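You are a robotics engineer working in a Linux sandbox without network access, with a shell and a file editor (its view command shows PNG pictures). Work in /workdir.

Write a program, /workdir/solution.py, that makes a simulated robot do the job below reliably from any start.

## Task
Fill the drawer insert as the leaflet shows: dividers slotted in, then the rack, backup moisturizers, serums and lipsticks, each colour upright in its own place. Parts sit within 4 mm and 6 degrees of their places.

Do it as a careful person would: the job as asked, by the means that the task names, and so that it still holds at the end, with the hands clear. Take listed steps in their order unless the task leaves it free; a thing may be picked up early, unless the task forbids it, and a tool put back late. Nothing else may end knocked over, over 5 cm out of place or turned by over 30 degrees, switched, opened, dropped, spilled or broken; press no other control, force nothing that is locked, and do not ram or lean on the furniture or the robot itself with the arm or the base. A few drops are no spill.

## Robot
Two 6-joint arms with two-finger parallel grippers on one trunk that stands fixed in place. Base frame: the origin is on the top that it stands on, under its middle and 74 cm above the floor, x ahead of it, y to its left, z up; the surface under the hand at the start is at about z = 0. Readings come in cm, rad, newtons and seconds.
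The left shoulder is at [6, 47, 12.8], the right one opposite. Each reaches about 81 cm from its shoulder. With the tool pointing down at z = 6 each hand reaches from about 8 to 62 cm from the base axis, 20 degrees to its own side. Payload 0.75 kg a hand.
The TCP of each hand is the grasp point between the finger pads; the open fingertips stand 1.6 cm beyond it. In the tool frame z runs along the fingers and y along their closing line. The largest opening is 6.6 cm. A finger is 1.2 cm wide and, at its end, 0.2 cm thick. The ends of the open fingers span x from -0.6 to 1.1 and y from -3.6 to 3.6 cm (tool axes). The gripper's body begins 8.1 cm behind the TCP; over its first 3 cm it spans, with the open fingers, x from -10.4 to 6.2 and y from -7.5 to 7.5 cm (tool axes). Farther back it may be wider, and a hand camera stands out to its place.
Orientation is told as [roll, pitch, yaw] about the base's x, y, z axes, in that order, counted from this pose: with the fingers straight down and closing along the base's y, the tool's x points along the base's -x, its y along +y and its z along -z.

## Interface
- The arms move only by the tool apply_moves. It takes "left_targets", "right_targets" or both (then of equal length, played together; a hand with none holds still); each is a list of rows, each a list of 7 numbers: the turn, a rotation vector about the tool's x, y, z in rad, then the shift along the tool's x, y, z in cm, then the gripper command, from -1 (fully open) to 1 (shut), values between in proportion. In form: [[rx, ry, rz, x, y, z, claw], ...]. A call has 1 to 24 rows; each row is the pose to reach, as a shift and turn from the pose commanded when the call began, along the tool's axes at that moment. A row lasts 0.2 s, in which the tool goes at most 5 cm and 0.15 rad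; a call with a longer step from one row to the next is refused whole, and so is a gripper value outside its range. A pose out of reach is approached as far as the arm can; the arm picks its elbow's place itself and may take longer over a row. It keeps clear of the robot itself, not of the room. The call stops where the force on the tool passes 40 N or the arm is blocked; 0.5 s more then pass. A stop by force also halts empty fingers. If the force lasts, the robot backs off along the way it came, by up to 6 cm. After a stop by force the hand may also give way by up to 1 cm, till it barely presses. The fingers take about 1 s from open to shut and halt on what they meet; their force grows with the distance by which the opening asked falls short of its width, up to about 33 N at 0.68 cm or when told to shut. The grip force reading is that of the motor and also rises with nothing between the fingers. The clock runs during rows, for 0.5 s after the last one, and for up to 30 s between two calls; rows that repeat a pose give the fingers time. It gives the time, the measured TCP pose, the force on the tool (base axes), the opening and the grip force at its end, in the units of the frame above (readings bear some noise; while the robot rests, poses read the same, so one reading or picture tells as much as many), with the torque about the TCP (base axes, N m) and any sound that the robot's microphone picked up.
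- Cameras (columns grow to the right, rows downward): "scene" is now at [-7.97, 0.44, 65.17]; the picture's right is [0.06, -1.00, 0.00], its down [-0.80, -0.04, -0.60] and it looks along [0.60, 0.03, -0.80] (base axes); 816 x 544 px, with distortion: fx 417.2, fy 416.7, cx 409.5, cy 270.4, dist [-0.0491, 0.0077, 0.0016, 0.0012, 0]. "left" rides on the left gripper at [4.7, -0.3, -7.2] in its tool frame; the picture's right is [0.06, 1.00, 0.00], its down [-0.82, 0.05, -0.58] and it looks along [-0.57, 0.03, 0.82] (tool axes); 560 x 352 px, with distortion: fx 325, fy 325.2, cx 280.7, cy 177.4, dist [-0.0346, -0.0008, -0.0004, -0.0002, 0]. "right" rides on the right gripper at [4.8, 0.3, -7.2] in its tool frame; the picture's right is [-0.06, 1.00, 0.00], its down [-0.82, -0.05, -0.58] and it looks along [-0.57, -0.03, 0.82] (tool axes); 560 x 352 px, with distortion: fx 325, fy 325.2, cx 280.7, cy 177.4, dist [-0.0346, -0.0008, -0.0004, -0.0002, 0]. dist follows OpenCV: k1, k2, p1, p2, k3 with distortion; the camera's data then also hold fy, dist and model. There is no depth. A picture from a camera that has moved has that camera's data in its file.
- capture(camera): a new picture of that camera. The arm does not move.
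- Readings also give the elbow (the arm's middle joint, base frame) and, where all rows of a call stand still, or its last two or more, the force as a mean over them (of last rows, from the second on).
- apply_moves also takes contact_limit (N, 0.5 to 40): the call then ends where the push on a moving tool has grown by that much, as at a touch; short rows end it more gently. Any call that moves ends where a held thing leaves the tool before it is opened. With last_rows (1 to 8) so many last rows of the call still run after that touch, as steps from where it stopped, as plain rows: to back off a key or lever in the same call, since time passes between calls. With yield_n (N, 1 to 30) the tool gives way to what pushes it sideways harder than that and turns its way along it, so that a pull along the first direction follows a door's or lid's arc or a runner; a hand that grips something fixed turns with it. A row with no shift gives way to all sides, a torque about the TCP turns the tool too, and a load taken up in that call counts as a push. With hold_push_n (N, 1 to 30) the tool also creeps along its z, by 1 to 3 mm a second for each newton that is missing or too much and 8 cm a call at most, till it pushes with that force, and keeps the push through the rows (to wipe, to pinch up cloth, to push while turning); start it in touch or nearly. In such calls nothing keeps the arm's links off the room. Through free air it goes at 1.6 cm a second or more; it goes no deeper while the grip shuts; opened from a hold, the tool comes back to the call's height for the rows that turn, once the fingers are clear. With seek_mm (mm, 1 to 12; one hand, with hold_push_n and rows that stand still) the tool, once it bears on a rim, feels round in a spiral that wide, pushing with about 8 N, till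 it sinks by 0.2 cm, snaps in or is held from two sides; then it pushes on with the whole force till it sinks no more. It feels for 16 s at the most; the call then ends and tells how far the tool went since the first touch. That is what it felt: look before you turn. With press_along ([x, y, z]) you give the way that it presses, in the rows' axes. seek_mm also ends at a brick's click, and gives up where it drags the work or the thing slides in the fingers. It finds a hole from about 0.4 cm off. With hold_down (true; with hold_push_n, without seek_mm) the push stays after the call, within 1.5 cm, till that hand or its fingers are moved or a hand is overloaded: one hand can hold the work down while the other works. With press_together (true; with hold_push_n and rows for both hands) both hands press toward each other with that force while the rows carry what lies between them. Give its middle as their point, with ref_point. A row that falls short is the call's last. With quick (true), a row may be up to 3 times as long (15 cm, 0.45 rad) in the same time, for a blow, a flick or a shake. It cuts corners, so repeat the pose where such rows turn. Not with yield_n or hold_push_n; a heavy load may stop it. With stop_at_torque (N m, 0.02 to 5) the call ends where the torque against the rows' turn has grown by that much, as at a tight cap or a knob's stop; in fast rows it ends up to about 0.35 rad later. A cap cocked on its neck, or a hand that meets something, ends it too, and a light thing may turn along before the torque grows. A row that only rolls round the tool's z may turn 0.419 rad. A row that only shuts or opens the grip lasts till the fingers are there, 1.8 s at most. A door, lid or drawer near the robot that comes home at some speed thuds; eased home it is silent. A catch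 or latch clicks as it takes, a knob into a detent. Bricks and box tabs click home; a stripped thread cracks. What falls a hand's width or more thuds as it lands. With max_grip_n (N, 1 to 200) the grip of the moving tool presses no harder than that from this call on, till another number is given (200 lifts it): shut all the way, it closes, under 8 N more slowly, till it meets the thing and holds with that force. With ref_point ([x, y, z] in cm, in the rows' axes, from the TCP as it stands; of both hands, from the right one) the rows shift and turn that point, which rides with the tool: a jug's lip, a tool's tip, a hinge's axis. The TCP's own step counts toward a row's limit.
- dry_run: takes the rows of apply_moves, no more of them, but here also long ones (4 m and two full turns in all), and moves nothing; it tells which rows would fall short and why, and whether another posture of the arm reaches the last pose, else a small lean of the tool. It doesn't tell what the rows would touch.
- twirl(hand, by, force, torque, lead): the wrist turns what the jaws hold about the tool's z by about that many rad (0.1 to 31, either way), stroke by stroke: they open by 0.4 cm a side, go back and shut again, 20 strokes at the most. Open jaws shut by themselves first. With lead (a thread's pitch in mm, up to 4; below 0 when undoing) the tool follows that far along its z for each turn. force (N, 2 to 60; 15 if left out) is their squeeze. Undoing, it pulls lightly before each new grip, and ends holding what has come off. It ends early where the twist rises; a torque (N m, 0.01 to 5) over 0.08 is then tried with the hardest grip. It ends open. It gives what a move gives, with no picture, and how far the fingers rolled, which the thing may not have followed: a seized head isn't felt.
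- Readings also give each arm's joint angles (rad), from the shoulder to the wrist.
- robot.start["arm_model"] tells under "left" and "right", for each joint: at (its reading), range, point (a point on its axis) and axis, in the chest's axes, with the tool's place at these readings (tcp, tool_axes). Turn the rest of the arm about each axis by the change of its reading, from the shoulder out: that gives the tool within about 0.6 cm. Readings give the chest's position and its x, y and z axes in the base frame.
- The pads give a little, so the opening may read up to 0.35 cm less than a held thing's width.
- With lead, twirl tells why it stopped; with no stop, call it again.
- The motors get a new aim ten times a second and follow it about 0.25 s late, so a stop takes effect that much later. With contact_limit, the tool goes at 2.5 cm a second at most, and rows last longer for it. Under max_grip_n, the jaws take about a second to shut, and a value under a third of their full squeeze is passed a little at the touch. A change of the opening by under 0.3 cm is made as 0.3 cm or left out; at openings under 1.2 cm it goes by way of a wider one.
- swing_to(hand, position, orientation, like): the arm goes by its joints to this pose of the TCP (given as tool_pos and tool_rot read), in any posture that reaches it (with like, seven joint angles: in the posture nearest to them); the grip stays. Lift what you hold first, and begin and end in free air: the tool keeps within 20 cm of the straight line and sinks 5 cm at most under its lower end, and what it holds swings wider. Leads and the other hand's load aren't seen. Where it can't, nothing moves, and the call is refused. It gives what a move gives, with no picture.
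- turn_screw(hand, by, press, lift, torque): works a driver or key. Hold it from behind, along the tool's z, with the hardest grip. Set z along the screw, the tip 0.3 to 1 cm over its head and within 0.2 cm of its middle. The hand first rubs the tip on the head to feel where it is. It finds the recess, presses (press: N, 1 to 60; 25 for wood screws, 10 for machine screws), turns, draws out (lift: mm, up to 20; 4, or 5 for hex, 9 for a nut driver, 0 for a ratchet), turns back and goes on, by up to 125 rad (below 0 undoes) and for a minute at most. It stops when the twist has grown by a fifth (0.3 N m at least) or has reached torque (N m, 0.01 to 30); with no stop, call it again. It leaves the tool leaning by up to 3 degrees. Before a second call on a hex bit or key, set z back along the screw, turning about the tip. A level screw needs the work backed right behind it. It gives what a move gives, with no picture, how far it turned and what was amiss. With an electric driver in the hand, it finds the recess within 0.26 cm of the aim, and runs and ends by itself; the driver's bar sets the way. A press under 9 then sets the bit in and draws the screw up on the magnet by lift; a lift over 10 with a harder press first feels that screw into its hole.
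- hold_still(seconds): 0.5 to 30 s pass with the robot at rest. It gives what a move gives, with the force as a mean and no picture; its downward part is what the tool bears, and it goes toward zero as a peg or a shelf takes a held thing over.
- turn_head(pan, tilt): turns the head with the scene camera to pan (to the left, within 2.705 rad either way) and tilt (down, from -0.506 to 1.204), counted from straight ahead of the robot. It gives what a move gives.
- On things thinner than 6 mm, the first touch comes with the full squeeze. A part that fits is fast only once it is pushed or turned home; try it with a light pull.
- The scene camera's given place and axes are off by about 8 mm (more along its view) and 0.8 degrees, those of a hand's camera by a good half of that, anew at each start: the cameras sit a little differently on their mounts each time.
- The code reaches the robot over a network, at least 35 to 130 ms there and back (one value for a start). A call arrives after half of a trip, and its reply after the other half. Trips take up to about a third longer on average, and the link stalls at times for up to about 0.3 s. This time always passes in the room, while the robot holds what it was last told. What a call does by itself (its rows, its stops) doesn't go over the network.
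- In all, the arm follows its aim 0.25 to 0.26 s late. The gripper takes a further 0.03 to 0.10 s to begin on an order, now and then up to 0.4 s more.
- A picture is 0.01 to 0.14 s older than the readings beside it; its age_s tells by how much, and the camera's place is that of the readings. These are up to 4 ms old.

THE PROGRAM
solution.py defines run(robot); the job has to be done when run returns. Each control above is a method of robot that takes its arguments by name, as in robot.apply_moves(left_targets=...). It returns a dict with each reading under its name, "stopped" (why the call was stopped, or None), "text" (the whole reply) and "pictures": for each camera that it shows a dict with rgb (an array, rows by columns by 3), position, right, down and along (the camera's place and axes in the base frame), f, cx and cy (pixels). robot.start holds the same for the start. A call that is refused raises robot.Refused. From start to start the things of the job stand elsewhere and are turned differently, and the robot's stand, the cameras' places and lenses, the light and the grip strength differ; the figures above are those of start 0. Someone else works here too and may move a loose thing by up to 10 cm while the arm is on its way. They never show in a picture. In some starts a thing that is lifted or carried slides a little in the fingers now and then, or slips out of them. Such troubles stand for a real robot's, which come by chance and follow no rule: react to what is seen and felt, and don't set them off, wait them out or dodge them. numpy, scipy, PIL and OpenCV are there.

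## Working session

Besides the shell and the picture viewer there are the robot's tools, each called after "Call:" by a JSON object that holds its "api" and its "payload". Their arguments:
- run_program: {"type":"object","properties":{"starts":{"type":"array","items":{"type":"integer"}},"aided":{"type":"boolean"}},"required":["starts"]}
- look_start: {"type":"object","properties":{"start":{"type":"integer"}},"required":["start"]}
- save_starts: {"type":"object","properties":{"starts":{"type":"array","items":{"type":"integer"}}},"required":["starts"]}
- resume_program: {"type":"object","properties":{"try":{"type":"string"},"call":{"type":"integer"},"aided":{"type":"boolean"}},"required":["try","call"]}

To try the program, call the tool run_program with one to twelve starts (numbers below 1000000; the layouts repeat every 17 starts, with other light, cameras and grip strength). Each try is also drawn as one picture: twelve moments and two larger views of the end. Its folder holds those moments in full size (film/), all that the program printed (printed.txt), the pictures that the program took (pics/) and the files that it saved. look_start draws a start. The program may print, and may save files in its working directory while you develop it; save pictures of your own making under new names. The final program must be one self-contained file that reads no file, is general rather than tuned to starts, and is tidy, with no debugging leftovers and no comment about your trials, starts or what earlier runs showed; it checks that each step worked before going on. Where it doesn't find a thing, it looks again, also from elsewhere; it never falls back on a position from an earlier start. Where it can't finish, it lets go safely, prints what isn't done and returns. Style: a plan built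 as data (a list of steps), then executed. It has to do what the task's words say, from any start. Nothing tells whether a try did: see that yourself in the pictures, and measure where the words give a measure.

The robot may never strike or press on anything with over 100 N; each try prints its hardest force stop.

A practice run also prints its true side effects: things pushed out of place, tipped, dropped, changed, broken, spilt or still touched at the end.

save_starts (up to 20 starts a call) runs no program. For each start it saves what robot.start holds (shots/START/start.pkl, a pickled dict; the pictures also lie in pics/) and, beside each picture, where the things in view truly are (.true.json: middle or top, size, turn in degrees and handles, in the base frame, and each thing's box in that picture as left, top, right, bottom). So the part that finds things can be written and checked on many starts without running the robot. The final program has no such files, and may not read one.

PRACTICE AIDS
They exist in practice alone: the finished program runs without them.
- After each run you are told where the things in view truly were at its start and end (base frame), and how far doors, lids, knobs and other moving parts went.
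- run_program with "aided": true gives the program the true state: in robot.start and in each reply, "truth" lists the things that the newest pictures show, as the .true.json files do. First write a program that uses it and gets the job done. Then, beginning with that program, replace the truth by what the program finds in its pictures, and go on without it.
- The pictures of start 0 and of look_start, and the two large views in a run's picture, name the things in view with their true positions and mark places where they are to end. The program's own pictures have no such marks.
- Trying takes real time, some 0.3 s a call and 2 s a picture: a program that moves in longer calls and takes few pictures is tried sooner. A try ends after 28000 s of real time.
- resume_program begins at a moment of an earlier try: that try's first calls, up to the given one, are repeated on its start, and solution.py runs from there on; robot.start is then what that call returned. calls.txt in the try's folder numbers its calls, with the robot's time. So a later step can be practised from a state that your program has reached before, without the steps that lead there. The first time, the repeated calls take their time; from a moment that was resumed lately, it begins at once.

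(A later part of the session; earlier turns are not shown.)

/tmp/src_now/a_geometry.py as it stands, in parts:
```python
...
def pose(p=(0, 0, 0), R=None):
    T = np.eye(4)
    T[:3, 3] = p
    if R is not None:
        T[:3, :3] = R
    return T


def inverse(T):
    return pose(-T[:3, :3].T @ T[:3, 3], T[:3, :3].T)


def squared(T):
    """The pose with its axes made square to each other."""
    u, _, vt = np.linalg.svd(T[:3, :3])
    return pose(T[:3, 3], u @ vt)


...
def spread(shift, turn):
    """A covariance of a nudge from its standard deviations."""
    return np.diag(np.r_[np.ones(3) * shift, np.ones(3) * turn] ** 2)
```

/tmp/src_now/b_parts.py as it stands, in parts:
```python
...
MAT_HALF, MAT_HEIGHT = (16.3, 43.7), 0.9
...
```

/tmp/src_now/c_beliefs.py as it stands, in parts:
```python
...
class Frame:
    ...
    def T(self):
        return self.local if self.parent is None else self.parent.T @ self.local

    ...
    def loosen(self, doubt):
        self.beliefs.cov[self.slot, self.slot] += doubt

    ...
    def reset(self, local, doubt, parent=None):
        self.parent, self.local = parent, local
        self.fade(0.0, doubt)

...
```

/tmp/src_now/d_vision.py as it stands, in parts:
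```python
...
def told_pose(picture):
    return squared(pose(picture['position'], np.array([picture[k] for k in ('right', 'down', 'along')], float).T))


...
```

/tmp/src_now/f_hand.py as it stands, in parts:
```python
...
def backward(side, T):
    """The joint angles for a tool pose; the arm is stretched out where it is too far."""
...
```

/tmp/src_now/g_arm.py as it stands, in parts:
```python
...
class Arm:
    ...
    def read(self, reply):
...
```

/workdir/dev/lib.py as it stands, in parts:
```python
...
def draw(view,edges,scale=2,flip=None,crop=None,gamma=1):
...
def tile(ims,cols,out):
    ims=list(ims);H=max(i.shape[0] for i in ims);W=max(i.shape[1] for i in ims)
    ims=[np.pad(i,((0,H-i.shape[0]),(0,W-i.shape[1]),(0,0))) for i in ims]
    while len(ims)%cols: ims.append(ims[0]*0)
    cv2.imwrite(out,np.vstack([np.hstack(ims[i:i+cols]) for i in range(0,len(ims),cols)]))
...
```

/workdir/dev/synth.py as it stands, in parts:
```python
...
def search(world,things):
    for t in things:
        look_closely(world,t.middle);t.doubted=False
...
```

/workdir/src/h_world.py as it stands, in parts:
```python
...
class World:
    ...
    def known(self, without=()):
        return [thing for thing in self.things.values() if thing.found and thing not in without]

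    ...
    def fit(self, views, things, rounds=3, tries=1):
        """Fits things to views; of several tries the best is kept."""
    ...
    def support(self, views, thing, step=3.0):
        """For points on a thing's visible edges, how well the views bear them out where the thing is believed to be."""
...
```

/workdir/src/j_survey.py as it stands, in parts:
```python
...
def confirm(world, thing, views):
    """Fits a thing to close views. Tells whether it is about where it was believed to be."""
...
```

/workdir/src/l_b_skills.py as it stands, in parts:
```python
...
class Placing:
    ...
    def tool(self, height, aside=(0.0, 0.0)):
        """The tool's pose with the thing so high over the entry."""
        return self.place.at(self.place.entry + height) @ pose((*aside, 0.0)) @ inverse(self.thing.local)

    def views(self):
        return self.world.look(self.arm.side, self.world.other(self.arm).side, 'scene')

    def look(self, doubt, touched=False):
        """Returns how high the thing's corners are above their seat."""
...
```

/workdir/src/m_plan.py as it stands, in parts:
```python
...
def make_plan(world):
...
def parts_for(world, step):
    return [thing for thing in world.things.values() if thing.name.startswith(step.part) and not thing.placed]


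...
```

View /workdir/v/a.png

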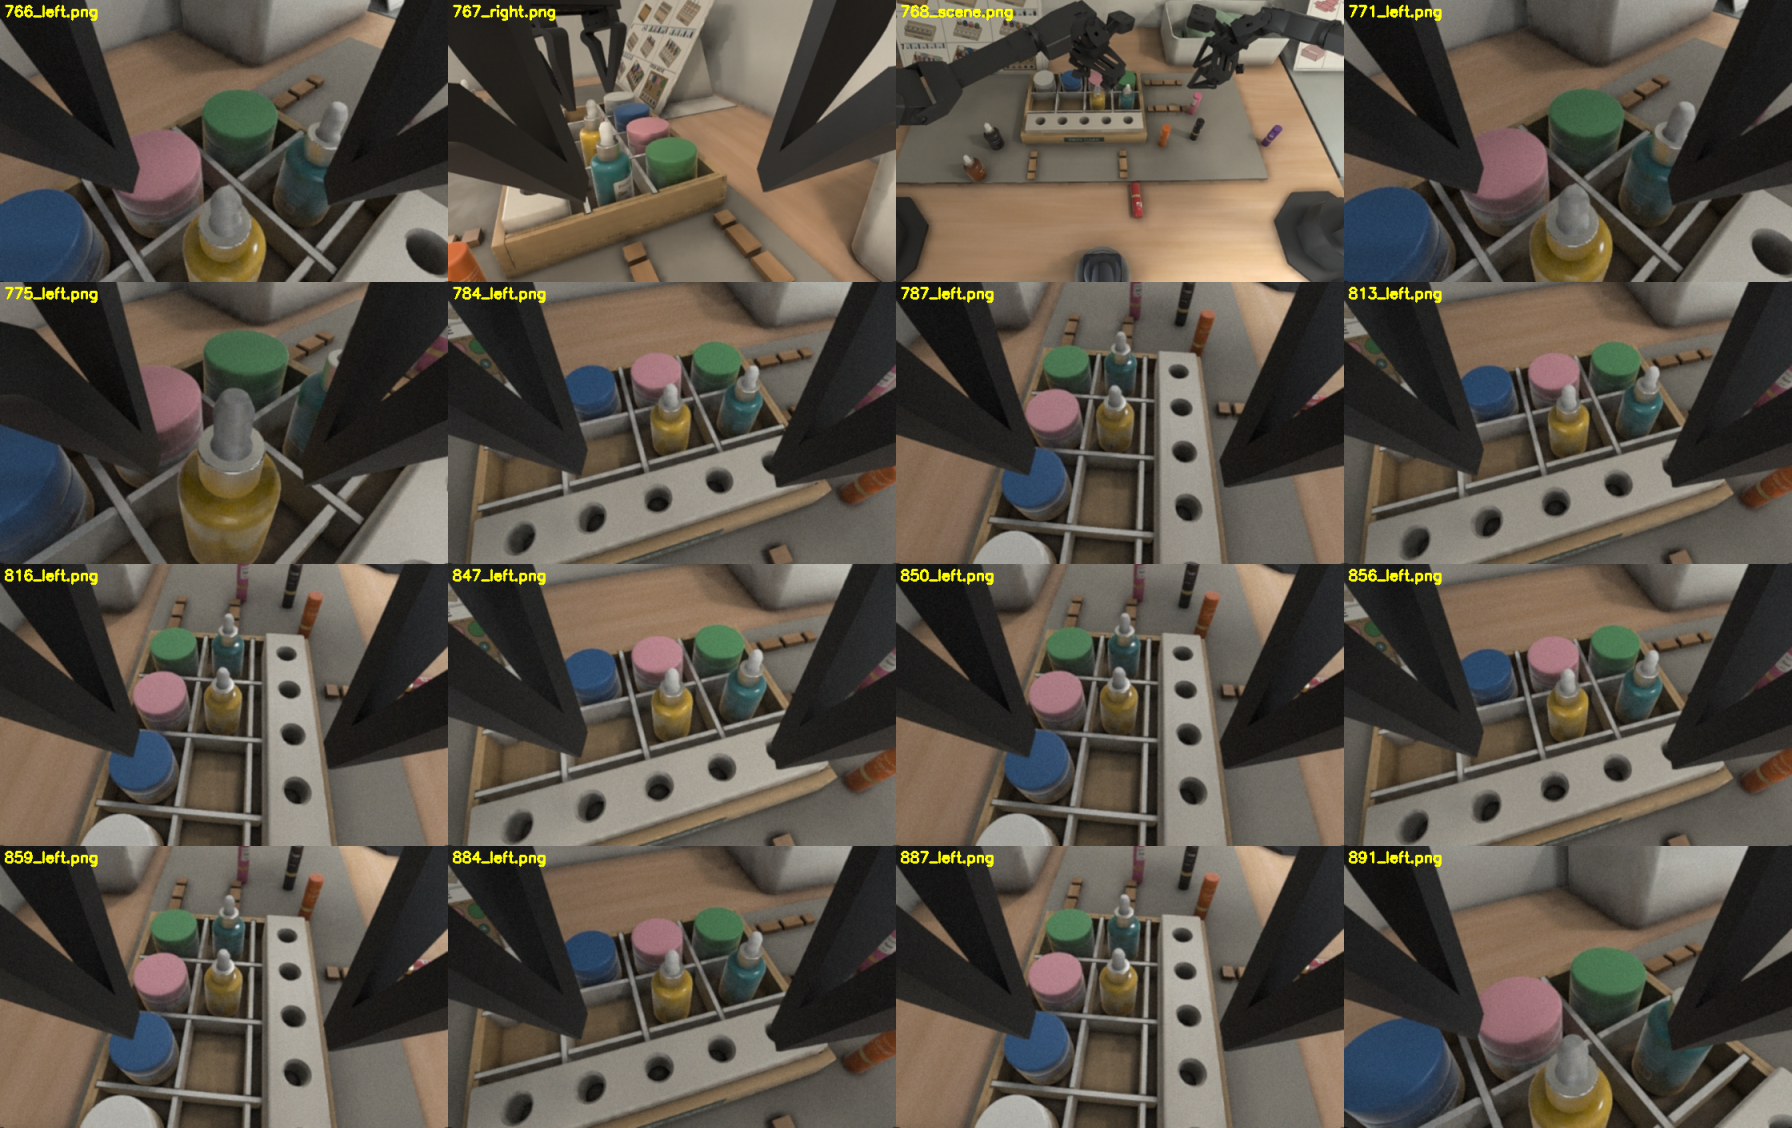

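```bash
cd /workdir; sed -n 45,262p src/d_vision.py; cat /tmp/s1.log /tmp/s2.log | grep -v "no clear way" | cut -c1-260 | grep -v " ok \[\]" ; cat /tmp/s1.log /tmp/s2.log | grep -c SEED
```

```text
        return unit(np.concatenate([xy, np.ones_like(xy[..., :1])], -1)) @ self.T[:3, :3].T

    def shows(self, pixels, depth, margin=3):
        return (depth > 1) & np.all((pixels > margin) & (pixels < self.size - 1 - margin), -1)

    def sample(self, pixels, image=None):
        image = self.smooth if image is None else image
        flat = np.asarray(pixels, np.float32).reshape(-1, 2)
        count = len(flat)
        flat = np.concatenate([flat, np.zeros((512 - count % 512, 2), np.float32)]).reshape(-1, 512, 2)
        out = cv2.remap(image, flat, None, cv2.INTER_LINEAR, borderMode=cv2.BORDER_REPLICATE)
        return out.reshape((-1,) + image.shape[2:])[:count].reshape(np.shape(pixels)[:-1] + image.shape[2:])


# Hollow edges, the holes' bevelled rims and edges in glare are less sharply placed than others.
SOFT_TRUST, GLARE = 0.5, 238
# How far the tones may be off where the picture is overexposed.
GLARE_SPREAD = np.array([0.3, 0.15, 0.1])
# How much thicker or thinner a thing may look than its model: in pixels, and in cm.
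SWELL = (0.3, 0.012)
# Points of one thing err together, so all of them tell no more than this many independent ones.
POINTS_WORTH = 120


class Edges:
    """Points on the visible edges of a thing, each with the steps in the picture that may be it."""

    CHOICES = 4

    def __init__(self, view, thing, scene, step=5.0):
        self.view, self.thing = view, thing
        eye = view.T[:3, 3]
        points, tangents = thing.shape.outline(apply(inverse(thing.T), eye))
        pixels, depth = view.project(apply(thing.T, points))
        along = view.project(apply(thing.T, points + tangents))[0] - pixels
        length = np.linalg.norm(along, axis=1)
        keep = view.shows(pixels, depth) & (length > 0.25 * np.linalg.norm(tangents, axis=1) * view.focal[0] / np.maximum(depth, 1))
        keep &= np.diff(np.floor(np.cumsum(np.where(keep, np.minimum(length / step, 1), 0))), prepend=0) > 0
        index = np.flatnonzero(keep)
        pixels, across = pixels[index], unit(along[index]) @ [[0, 1.0], [-1.0, 0]]
        to_point = apply(thing.T, points[index]) - eye
        reach = np.linalg.norm(to_point, axis=1)
        rays = np.concatenate([unit(to_point), view.rays(pixels - 1.3 * across), view.rays(pixels + 1.3 * across)])
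        t, material, normal, owner = (np.split(x, 3) for x in cast(scene, eye, rays))
        differs = (material[1] != material[2]) | (np.sum(normal[1] * normal[2], 1) < 0.7)
        drop = np.minimum(t[1], 500) - np.minimum(t[2], 500)
        drop = np.sign(drop) * (np.abs(drop) > 1.0 + 0.02 * reach)
        keep = (t[0] > reach - 0.06) & (differs | (drop != 0))
        tone = [TONES[material[k]] + np.outer(SIDE_SHADE * (np.maximum(normal[k][:, 2], 0) - 1), [1, 0, 0]) for k in (1, 2)]
        self.index, self.across = index[keep], across[keep]
        self.points = points[self.index]
        self.sides = np.stack([material[1], material[2]], 1)[keep]
        self.change = (tone[1] - tone[0] + np.outer(drop * DROP_SHADE, [1, 0, 0]))[keep]
        self.leeway = (TONE_SPREADS[material[1]] ** 2 + TONE_SPREADS[material[2]] ** 2)[keep]
        self.trust = np.where((t[1] + t[2] < 2 * reach)[keep] | np.any(self.sides == MATERIAL['hole'], 1), SOFT_TRUST, 1.0)
        self.leeway[:, 0] += 0.03 * (np.sum((normal[1] - normal[2]) ** 2, 1) + np.abs(drop))[keep]
        own = np.array([placed.shape is thing.shape for placed in scene] + [False], float)
        self.swell = ((own[owner[1]] - own[owner[2]]) * np.hypot(SWELL[0], SWELL[1] * view.focal[0] / reach))[keep]

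    def __len__(self):
        return len(self.points)

    @property
    def worth(self):
        return POINTS_WORTH / (POINTS_WORTH + len(self))

    def search(self, reach):
        """Finds the steps within reach pixels and how much each looks like the expected one."""
        view = self.view
        pixels = view.project(apply(self.thing.T, self.points))[0]
        s = np.arange(-reach - 3, reach + 3.1, 0.5)
        line = pixels[:, None] + s[:, None] * self.across[:, None]
        along = (self.across @ [[0, 1.0], [-1.0, 0]])[:, None]
        profile = sum(view.sample(line + k * along) for k in (-2, -1, 0, 1, 2)) / 5
        slope = np.linalg.norm(profile[:, 7:-5] - profile[:, 5:-7], axis=2)
        self.trust[profile[:, np.abs(s) <= 3].mean(2).max(1) > GLARE] = SOFT_TRUST
        tone = tones(profile)
        change = tone[:, 12:] - tone[:, :-12]
        change[..., 0] = tone[:, 10:-2, 0] - tone[:, 2:-10, 0]
        glare = np.clip((profile.max(2, keepdims=True) - GLARE) / 12, 0, 1)
        leeway = self.leeway[:, None] + (0.25 * self.change[:, None]) ** 2 + (np.maximum(glare[:, 12:], glare[:, :-12]) * GLARE_SPREAD) ** 2
        miss = np.sum((change - self.change[:, None]) ** 2 / leeway, 2)
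        strength = np.sum((change / TONE_NOISE) ** 2, 2)
        rival = cv2.dilate(slope, np.ones((1, 13), np.uint8))
        crisp = slope - 0.5 * cv2.blur(slope, (13, 1))
        crisp = np.maximum(crisp, 0) ** 2
        weight = (1 + miss / 6) ** -3 * strength / (strength + 9) * crisp / (crisp + 6 + (0.2 * rival) ** 2)
        before, at, after = slope[:, :-2], slope[:, 1:-1], slope[:, 2:]
        peak = (at > before) & (at >= after) & view.shows(line[:, 7:-7], 9.0, 1)
        weight = np.where(peak, weight[:, 1:-1], 0)
        place = s[7:-7] + 0.25 * np.clip((before - after) / np.minimum(before - 2 * at + after, -1e-6), -1, 1)
        best = np.argsort(-weight, 1)[:, :self.CHOICES + reach // 8]
        self.weight = np.take_along_axis(weight, best, 1)
        self.found = np.take_along_axis(place, best, 1) + np.sum(pixels * self.across, 1)[:, None]

    def misses(self):
        """The distances from the points to the steps found."""
        pixels = self.view.project(apply(self.thing.T, self.points))[0]
        return (self.found - np.sum(pixels * self.across, 1)[:, None]) * self.trust[:, None]

    def slopes(self):
        """How far the points move across their edges with a nudge of the thing, and of the camera."""
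        T = self.thing.T
        world = apply(T, self.points)
        pixels = self.view.project(world + np.r_[np.zeros((1, 3)), np.eye(3) * 0.01][:, None])[0]
        level = np.sum(pixels * self.across, 2)
        grad = (level[1:] - level[0]).T / 0.01 * self.trust[:, None]
        return np.c_[grad, np.cross(world - T[:3, 3], grad)], -np.c_[grad, np.cross(world - self.view.T[:3, 3], grad)]

    def support(self, width=1.0):
        """For each point, how well the picture bears it out (0 to 1)."""
        near = np.exp(-0.5 * (self.misses() / width) ** 2)
        return np.max(np.minimum(self.weight * 4, 1) * near, 1)


EDGE_NOISE = 0.9
OUTLIER = 0.02


class Steps:
    """The steps found near all edge points, as a linear problem in unknowns of unit variance."""

    def __init__(self, miss, weight, worth, J, mean):
        self.miss, self.weight, self.worth, self.J, self.mean = miss, weight, worth, J, mean

    def settle(self, x, width):
        """Robust least squares in which each point leans on the steps near it."""
        for w in np.r_[np.geomspace(width, 0.8, 7), 0.7, 0.7]:
            r = self.miss - (self.J @ x)[:, None]
            p = self.weight * np.exp(-0.5 * (r / w) ** 2)
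            p *= self.worth[:, None] / (p.sum(1, keepdims=True) + OUTLIER)
            noise = max(w, EDGE_NOISE) ** 2
            H = (self.J * p.sum(1)[:, None]).T @ self.J / noise + np.eye(len(x))
            x = x + np.linalg.solve(H, self.J.T @ np.sum(p * r, 1) / noise + self.mean - x)
        return x, H

    def merits(self, tries, width, skip=1):
        r = self.miss[::skip, :, None] - (self.J[::skip] @ tries.T)[:, None]
        p = np.sum(self.weight[::skip, :, None] * np.exp(-0.5 * (r / width) ** 2), 1)
        return 0.5 * skip * self.worth[::skip] @ np.log1p(p / OUTLIER) - 0.5 * np.sum((tries - self.mean) ** 2, 1)

    def solve(self, doubt, share, random):
        """The best of many starts, for points that may be off by doubt pixels."""
        size = len(self.mean)
        starts, width = [np.zeros(size)], float(np.clip(doubt, 1.2, 3.0))
        if doubt <= 1.2:
            return self.settle(starts[0], width)
        tries = random.normal(size=(int(min(1500, 60 * doubt)), size)) * share
        width = max(1.5, 0.3 * doubt)
        order = np.argsort(-self.merits(tries, width, max(1, len(self.J) // 300)))
        starts += list(tries[order[:int(min(12, 3 + doubt))]])
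        results = []
        for _ in range(3):
            results += [self.settle(x, width) for x in starts]
            x, H = results[int(np.argmax(self.merits(np.array([r[0] for r in results]), 0.8)))]
            results, width = [(x, H)], min(width, 2.0)
            loose = np.eye(size) + (H - np.eye(size)) * min(0.1, 0.6 / self.worth.sum())
            starts = x + random.normal(size=(8, size)) @ np.linalg.cholesky(np.linalg.inv(loose)).T
        return x, H


class Fit:
    """Corrects the beliefs so that the edges of things lie on the edges in pictures.

    pairs lists (view, thing) to match; scene(view) gives the placed shapes that may hide them.
    With a seed, the fit begins at a pose drawn from the beliefs and not at the likeliest one."""

    def __init__(self, beliefs, pairs, scene, rounds=3, seed=0, step=5.0):
        frames = list(dict.fromkeys(f for view, thing in pairs for f in (view.frame, thing)))
        used = np.flatnonzero(np.any([f.jacobian() for f in frames], (0, 1)))
        values, vectors = np.linalg.eigh(beliefs.cov[np.ix_(used, used)])
        values, vectors = values[values > 1e-11], vectors[:, values > 1e-11]
        to_states = beliefs.cov[:, used] @ vectors / np.sqrt(values)
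        random, size = np.random.default_rng(seed), len(values)
        self.moved, H = random.normal(size=size) * (seed > 0), np.eye(size)
        beliefs.correct(to_states @ self.moved)
        for turn in range(rounds):
            shapes = {view: scene(view) for view in dict(pairs)}
            self.nudges = {f: f.jacobian() @ to_states for f in frames}
            self.edges = [e for e in (Edges(view, thing, shapes[view], step) for view, thing in pairs) if len(e)]
            if not self.edges:
                break
            doubts = [np.sqrt(np.percentile(np.sum(self._slopes(e) ** 2, 1), 80)) * 0.3 ** turn for e in self.edges]
            for e, doubt in zip(self.edges, doubts):
                e.search(int(np.clip(3 * doubt + 3, 4, 70)))
            x, H = self.steps().solve(max(doubts), 0.4 ** turn, random)
            self.moved += x[:size]
            beliefs.correct(to_states @ x[:size])
            for e, swelling in zip(self.edges, x[size:]):
                e.found -= swelling * e.swell[:, None]
        beliefs.cov -= to_states @ (np.eye(size) - np.linalg.inv(H)[:size, :size]) @ to_states.T

    def _slopes(self, edges):
        by_thing, by_camera = edges.slopes()
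        return by_thing @ self.nudges[edges.thing] + by_camera @ self.nudges[edges.view.frame]

    def steps(self):
        most = max(e.weight.shape[1] for e in self.edges)

        def stack(rows):
            return np.concatenate([np.pad(r, ((0, 0), (0, most - r.shape[1]))) for r in rows])

        worth = np.concatenate([np.full(len(e), e.worth) for e in self.edges])
        J = np.c_[np.concatenate([self._slopes(e) for e in self.edges]), block_diag(*[e.swell * e.trust for e in self.edges]).T]
        return Steps(stack(e.misses() for e in self.edges), stack(e.weight for e in self.edges), worth,
                     J, np.pad(-self.moved, (0, len(self.edges))))

    def merit(self, thing, par):
        """By how much the support of a thing's edges is above par, summed over what the points are worth."""
        return sum(e.worth * np.sum(e.support() - par) for e in self.edges if e.thing is thing)

    def support(self, thing=None, view=None):
        """How well the pictures bear out the edges (0 to 1), and how many points were looked at."""
        each = [e.support() for e in self.edges if thing in (None, e.thing) and view in (None, e.view)]
        each = np.concatenate(each + [np.zeros(0)])
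        return each.sum() / max(len(each), 1), len(each)


25
```

```bash
cd /workdir; export OMP_NUM_THREADS=1; cat > dev/t60.py <<'E'
"""close views of the filled insert of 037_start402, fitted afresh"""
exec(open('/workdir/dev/lib.py').read())
def note(*a):
    if a[0] in('WATCH','ATTEMPT','SEARCH'): print('  ',*a)
d='/workdir/runs/037_start402/pics/'
def pic(n):
    f=glob.glob(d+f'{n:03d}_*.png')[0];p=json.load(open(f[:-3]+'json'));p['rgb']=cv2.imread(f)[...,::-1].copy();return p
st=pickle.load(open('/workdir/shots/0/start.pkl','rb'))
class R:
    start=st
    class Refused(Exception): pass
    def capture(s,camera): return {'pictures':{camera:s.p}}
W=World(R());plan=make_plan(W);LAY=pickle.load(open('/workdir/dev/cache/layouts.pkl','rb'))[11][2]
W.mat.reset(LAY['mat'],spread(0.,0.));W.mat.found=True;W.room=pose(W.mat.T[:3,3])
W.insert.reset(pose((39.7,4.05,MAT_HEIGHT)),spread((.1,.1,.01),.003));W.insert.found=True
print(LAY['insert'])
for s in plan[:12]:
    t=parts_for(W,s)[0];t.reset(s.place.seat,spread(.08,.004),W.insert);t.found=True;t.placed=s.place
y=W.things['yellow serum'];arm=W.arms['left'];mount=arm.camera.local.copy();ims=[];views=[]
for n in (784,787,771,775):
    W.robot.p=pic(n);arm.joints.q=backward('left',squared(told_pose(W.robot.p)@inverse(mount)));arm.gap=5.0 if n<780 else 6.6
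    arm.tool.loosen(spread(.2,.01));v=W.look('left');W.fit(v,[W.insert,W.rack],4,12 if not views else 4);f=W.fit(v,W.known([W.mat]),3)
    print(n,{t.name:'%.2f(%d)'%f.support(t) for t in W.known([W.mat])})
    ims.append(draw(v[0],f.edges,2,crop=(100,0,460,300)));views+=v
tile(ims,2,'/workdir/v/a.png')
print(y.middle,confirm(W,y,views[:2]),y.middle,y.T[:3,2])
E
python3 dev/t60.py
```

```text
[[ 0.999 -0.024  0.046 36.093]
 [ 0.024  1.    -0.     4.951]
 [-0.046  0.002  0.999  1.34 ]
 [ 0.     0.     0.     1.   ]]
784 {'insert': '0.53(426)', 'rack': '0.72(304)', 'long divider 1': '0.50(108)', 'long divider 2': '0.68(241)', 'short divider 1': '0.42(25)', 'short divider 2': '0.46(111)', 'short divider 3': '0.29(65)', 'white jar': '0.00(0)', 'blue jar': '0.44(51)', 'pink jar': '0.63(54)', 'green jar': '0.64(43)', 'yellow serum': '0.48(86)', 'teal serum': '0.52(86)'}
787 {'insert': '0.49(182)', 'rack': '0.74(244)', 'long divider 1': '0.28(171)', 'long divider 2': '0.29(225)', 'short divider 1': '0.28(112)', 'short divider 2': '0.47(80)', 'short divider 3': '0.29(45)', 'white jar': '0.49(45)', 'blue jar': '0.34(68)', 'pink jar': '0.43(65)', 'green jar': '0.50(45)', 'yellow serum': '0.42(89)', 'teal serum': '0.48(71)'}
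771 {'insert': '0.39(122)', 'rack': '0.56(95)', 'long divider 1': '0.46(132)', 'long divider 2': '0.31(129)', 'short divider 1': '0.00(0)', 'short divider 2': '0.41(124)', 'short divider 3': '0.21(119)', 'white jar': '0.00(0)', 'blue jar': '0.56(54)', 'pink jar': '0.27(64)', 'green jar': '0.53(58)', 'yellow serum': '0.36(155)', 'teal serum': '0.21(47)'}
775 {'insert': '0.31(42)', 'rack': '0.36(65)', 'long divider 1': '0.45(162)', 'long divider 2': '0.30(141)', 'short divider 1': '0.00(0)', 'short divider 2': '0.47(144)', 'short divider 3': '0.16(89)', 'white jar': '0.00(0)', 'blue jar': '0.02(19)', 'pink jar': '0.37(47)', 'green jar': '0.60(57)', 'yellow serum': '0.36(216)', 'teal serum': '0.27(35)'}
   WATCH yellow serum 0.18(219)/0.23(221) all 0.10 moved 2.7992077149180123
   WATCH yellow serum 0.17(217)/0.22(221) all 0.10 moved 2.1439496336623183
[39.505  0.724  6.291] False [39.505  0.724  6.291] [-0.003  0.006  1.   ]
```

View /workdir/v/a.png

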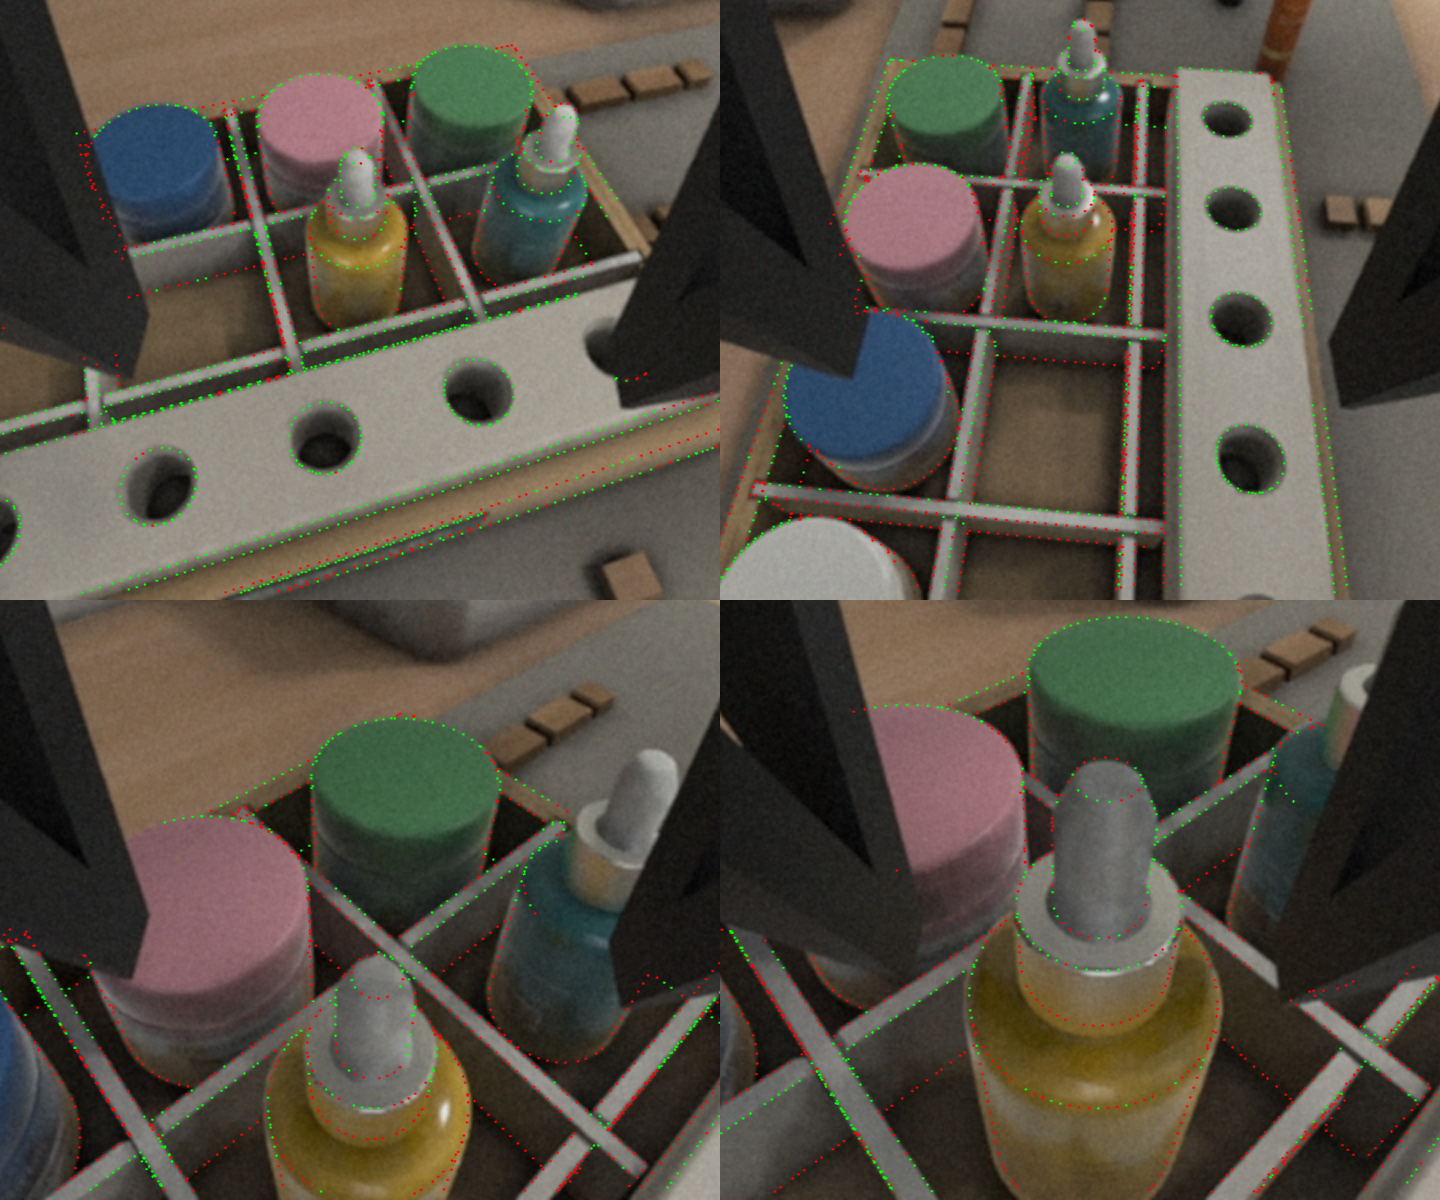

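```bash
cd /workdir; ls -d runs/*/notes.txt | tail -40 | tr '\n' ' '; echo; grep -h "BEARINGS" runs/036_*/notes.txt | cut -c1-150; grep "ASTRAY" runs/036_*/notes.txt runs/02[5-7]_*/notes.txt | cut -c1-140 | head -40; grep -B3 " left yellow serum\|left.*yellow serum" runs/036_start365/notes.txt | cut -c1-200 | tail -12
```

```text
runs/023_start75/notes.txt runs/023_start79/notes.txt runs/023_start84/notes.txt runs/024_start84/notes.txt runs/025_start71/notes.txt runs/025_start72/notes.txt runs/025_start74/notes.txt runs/025_start77/notes.txt runs/025_start80/notes.txt runs/025_start86/notes.txt runs/026_start102/notes.txt runs/026_start105/notes.txt runs/026_start109/notes.txt runs/026_start112/notes.txt runs/026_start113/notes.txt runs/026_start117/notes.txt runs/027_start108/notes.txt runs/027_start110/notes.txt runs/027_start114/notes.txt runs/027_start115/notes.txt runs/027_start116/notes.txt runs/027_start129/notes.txt runs/029_start141/notes.txt runs/029_start200/notes.txt runs/029_start201/notes.txt runs/029_start202/notes.txt runs/029_start203/notes.txt runs/029_start204/notes.txt runs/029_start205/notes.txt runs/029_start206/notes.txt runs/029_start207/notes.txt runs/029_start208/notes.txt runs/029_start209/notes.txt runs/029_start210/notes.txt runs/036_start141/notes.txt runs/036_start306/notes.txt runs/036_start328/notes.txt runs/036_start365/notes.txt runs/036_start370/notes.txt runs/036_start388/notes.txt 
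[56] SEARCH BEARINGS [0.68  0.857 0.801 0.716 0.821 0.692] 0.767
[56] SEARCH BEARINGS [0.712 0.803 0.809 0.771 0.815 0.733] 0.777
[56] SEARCH BEARINGS [0.75  0.819 0.803 0.836 0.801 0.803] 0.805
[56] SEARCH BEARINGS [0.528 0.571 0.312 0.763 0.801 0.8  ] 0.637
[56] SEARCH BEARINGS [0.621 0.768 0.786 0.734 0.807 0.632] 0.732
[56] SEARCH BEARINGS [0.706 0.815 0.774 0.731 0.813 0.69 ] 0.761
runs/036_start306/notes.txt:[589] ASTRAY white jar 0.22 76
runs/036_start365/notes.txt:[112] ASTRAY brown serum 0.32 50
runs/036_start365/notes.txt:[112] ASTRAY yellow serum 0.324 23
runs/036_start365/notes.txt:[115] ASTRAY white jar 0.315 67
runs/036_start365/notes.txt:[135] ASTRAY pink jar 0.191 40
runs/036_start365/notes.txt:[151] ASTRAY yellow serum 0.189 28
runs/036_start365/notes.txt:[155] ASTRAY blue jar 0.286 59
runs/036_start370/notes.txt:[398] ASTRAY rack 0.258 259
runs/036_start388/notes.txt:[228] ASTRAY blue jar 0.211 20
runs/025_start71/notes.txt:[400] ASTRAY rack 0.084 203
runs/025_start71/notes.txt:[400] ASTRAY pink lipstick 0.088 35
runs/025_start71/notes.txt:[584] ASTRAY pink jar 0.171 60
runs/025_start71/notes.txt:[1024] ASTRAY yellow serum 0.135 54
runs/025_start71/notes.txt:[2007] ASTRAY purple lipstick 0.087 35
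runs/025_start72/notes.txt:[454] ASTRAY pink jar 0.198 72
runs/025_start72/notes.txt:[763] ASTRAY pink jar 0.03 61
runs/025_start72/notes.txt:[1076] ASTRAY brown serum 0.199 63
runs/025_start74/notes.txt:[386] ASTRAY rack 0.121 213
runs/025_start77/notes.txt:[195] ASTRAY short divider 1 0.236 495
runs/025_start77/notes.txt:[303] ASTRAY short divider 3 0.267 498
runs/025_start77/notes.txt:[582] ASTRAY blue jar 0.13 72
runs/025_start77/notes.txt:[1044] ASTRAY blue jar 0.288 24
runs/025_start77/notes.txt:[1163] ASTRAY pink lipstick 0.172 45
runs/025_start77/notes.txt:[1368] ASTRAY purple lipstick 0.118 44
runs/025_start77/notes.txt:[1445] ASTRAY black lipstick 0.247 44
runs/025_start80/notes.txt:[389] ASTRAY rack 0.181 254
runs/025_start80/notes.txt:[434] ASTRAY rack 0.123 257
runs/025_start80/notes.txt:[585] ASTRAY green jar 0.063 78
runs/025_start80/notes.txt:[1474] ASTRAY yellow serum 0.005 76
runs/025_start86/notes.txt:[514] ASTRAY blue jar 0.217 76
runs/025_start86/notes.txt:[1016] ASTRAY teal serum 0.104 67
runs/025_start86/notes.txt:[1099] ASTRAY yellow serum 0.047 68
runs/025_start86/notes.txt:[1304] ASTRAY red lipstick 0.223 47
runs/027_start108/notes.txt:[597] ASTRAY yellow serum 0.262 28
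runs/027_start114/notes.txt:[722] ASTRAY yellow serum 0.319 265
runs/027_start115/notes.txt:[68] ASTRAY white jar 0.226 38
runs/027_start116/notes.txt:[736] ASTRAY yellow serum 0.042 63
runs/027_start129/notes.txt:[536] ASTRAY blue jar 0.347 212
runs/027_start129/notes.txt:[559] ASTRAY blue jar 0.01 67
[786] PIC scene -
[786] WATCH yellow serum 0.42(163)/0.64(40)/0.53(30) all 0.54 moved 2.606
[786] WATCH yellow serum 0.44(163)/0.59(42)/0.50(32) all 0.54 moved 1.679
[786] REPORT left yellow serum off seat [ 0.01 -0.06  0.01] [-0.8 -0.5  0. ] sd [0.03 0.03 0.03]
```

```bash
cd /workdir; cat > /tmp/d.py <<'E'
import glob,re,numpy as np,collections
for f in sorted(glob.glob('/workdir/runs/02[67]_*/notes.txt')+glob.glob('/workdir/runs/036_*/notes.txt')):
    L=open(f).read().splitlines();S=collections.defaultdict(list);be=''
    for i,l in enumerate(L):
        if 'BEARINGS' in l: be=l.split('BEARINGS')[1][:42]
        m=re.search(r'REPORT (hover|left|inspect [\d.]+) (\w+ \w+)',l)
        if m:
            w=[x for x in L[max(0,i-4):i] if 'WATCH '+m[2] in x]
            if not w: continue
            v=[sum(float(a)*int(b) for a,b in re.findall(r'([\d.]+)\((\d+)\)',x))/max(1,sum(int(b) for a,b in re.findall(r'([\d.]+)\((\d+)\)',x))) for x in w[-2:]]
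            kind=m[2].split()[1]
            if kind in('serum','jar','lipstick'): S[m[1].split()[0],kind].append(max(v))
    print(f.split('/')[3],be,' '.join(f'{a[0]}{k[0]} {min(S[a,k],default=0):.2f}/{np.median(S[a,k] or [0]):.2f}' for a in('hover','left','inspect') for k in('jar','serum','lipstick')))
E
python3 /tmp/d.py;  cat /tmp/s1.log /tmp/s2.log | grep -v "no clear way" | cut -c1-260 | grep -v " ok \[\]" ; cat /tmp/s1.log /tmp/s2.log | grep -c SEED
```

```text
026_start102  [0.71  0.803 0.825 0.771 0.796 0.802] 0.7 hj 0.73/0.77 hs 0.55/0.69 hl 0.59/0.75 lj 0.59/0.61 ls 0.47/0.49 ll 0.63/0.65 ij 0.53/0.55 is 0.47/0.50 il 0.64/0.67
026_start105  [0.618 0.775 0.758 0.801 0.792 0.845] 0.7 hj 0.71/0.81 hs 0.51/0.67 hl 0.63/0.72 lj 0.62/0.68 ls 0.47/0.57 ll 0.57/0.70 ij 0.56/0.57 is 0.45/0.49 il 0.63/0.71
026_start109  [0.66  0.812 0.712 0.746 0.764 0.801] 0.7 hj 0.67/0.81 hs 0.00/0.63 hl 0.58/0.72 lj 0.61/0.64 ls 0.50/0.54 ll 0.62/0.67 ij 0.54/0.56 is 0.45/0.49 il 0.61/0.74
026_start112  [0.733 0.773 0.764 0.602 0.779 0.715] 0.7 hj 0.42/0.76 hs 0.00/0.00 hl 0.00/0.00 lj 0.67/0.70 ls 0.00/0.00 ll 0.00/0.00 ij 0.44/0.49 is 0.00/0.00 il 0.00/0.00
026_start113  [0.69  0.721 0.752 0.719 0.722 0.737] 0.7 hj 0.78/0.87 hs 0.61/0.69 hl 0.63/0.76 lj 0.61/0.73 ls 0.53/0.57 ll 0.60/0.67 ij 0.50/0.55 is 0.48/0.53 il 0.70/0.76
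026_start117  [0.709 0.763 0.65  0.796 0.779 0.742] 0.7 hj 0.68/0.80 hs 0.52/0.62 hl 0.63/0.75 lj 0.60/0.67 ls 0.52/0.56 ll 0.59/0.65 ij 0.53/0.55 is 0.44/0.49 il 0.68/0.72
027_start108  [0.723 0.837 0.806 0.76  0.793 0.729] 0.7 hj 0.75/0.87 hs 0.60/0.68 hl 0.64/0.74 lj 0.64/0.67 ls 0.52/0.59 ll 0.62/0.73 ij 0.54/0.56 is 0.46/0.51 il 0.69/0.73
027_start110  [0.757 0.822 0.79  0.8   0.804 0.735] 0.7 hj 0.66/0.78 hs 0.53/0.62 hl 0.65/0.72 lj 0.64/0.67 ls 0.51/0.56 ll 0.60/0.65 ij 0.53/0.57 is 0.47/0.52 il 0.70/0.72
027_start114  [0.677 0.794 0.776 0.834 0.775 0.695] 0.7 hj 0.75/0.85 hs 0.49/0.60 hl 0.54/0.68 lj 0.56/0.60 ls 0.53/0.59 ll 0.60/0.66 ij 0.52/0.56 is 0.42/0.50 il 0.66/0.74
027_start115  [0.769 0.797 0.757 0.67  0.822 0.679] 0.7 hj 0.77/0.86 hs 0.55/0.61 hl 0.49/0.73 lj 0.60/0.68 ls 0.54/0.56 ll 0.64/0.76 ij 0.46/0.48 is 0.45/0.52 il 0.71/0.76
027_start116  [0.701 0.821 0.804 0.785 0.829 0.763] 0.7 hj 0.78/0.85 hs 0.45/0.66 hl 0.57/0.72 lj 0.62/0.68 ls 0.46/0.53 ll 0.57/0.60 ij 0.51/0.56 is 0.43/0.48 il 0.61/0.72
027_start129  [0.749 0.823 0.774 0.693 0.843 0.699] 0.7 hj 0.36/0.85 hs 0.50/0.62 hl 0.63/0.75 lj 0.56/0.68 ls 0.51/0.56 ll 0.65/0.69 ij 0.47/0.55 is 0.48/0.49 il 0.70/0.75
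036_start141  [0.68  0.857 0.801 0.716 0.821 0.692] 0.7 hj 0.76/0.87 hs 0.43/0.60 hl 0.49/0.74 lj 0.50/0.62 ls 0.49/0.54 ll 0.43/0.69 ij 0.48/0.54 is 0.44/0.51 il 0.65/0.73
036_start306  [0.712 0.803 0.809 0.771 0.815 0.733] 0.7 hj 0.74/0.84 hs 0.55/0.70 hl 0.61/0.73 lj 0.52/0.70 ls 0.53/0.60 ll 0.67/0.70 ij 0.53/0.55 is 0.48/0.51 il 0.69/0.75
036_start328  [0.75  0.819 0.803 0.836 0.801 0.803] 0.8 hj 0.70/0.86 hs 0.50/0.58 hl 0.55/0.73 lj 0.50/0.61 ls 0.50/0.54 ll 0.51/0.68 ij 0.52/0.56 is 0.44/0.50 il 0.69/0.74
036_start365  [0.528 0.571 0.312 0.763 0.801 0.8  ] 0.6 hj 0.65/0.79 hs 0.46/0.60 hl 0.65/0.73 lj 0.60/0.64 ls 0.47/0.51 ll 0.57/0.69 ij 0.54/0.59 is 0.49/0.52 il 0.60/0.70
036_start370  [0.621 0.768 0.786 0.734 0.807 0.632] 0.7 hj 0.75/0.81 hs 0.54/0.64 hl 0.49/0.71 lj 0.64/0.68 ls 0.56/0.58 ll 0.58/0.69 ij 0.51/0.56 is 0.42/0.51 il 0.65/0.76
036_start388  [0.706 0.815 0.774 0.731 0.813 0.69 ] 0.7 hj 0.78/0.86 hs 0.57/0.65 hl 0.56/0.75 lj 0.61/0.67 ls 0.52/0.57 ll 0.63/0.66 ij 0.55/0.57 is 0.45/0.53 il 0.71/0.75
29
```

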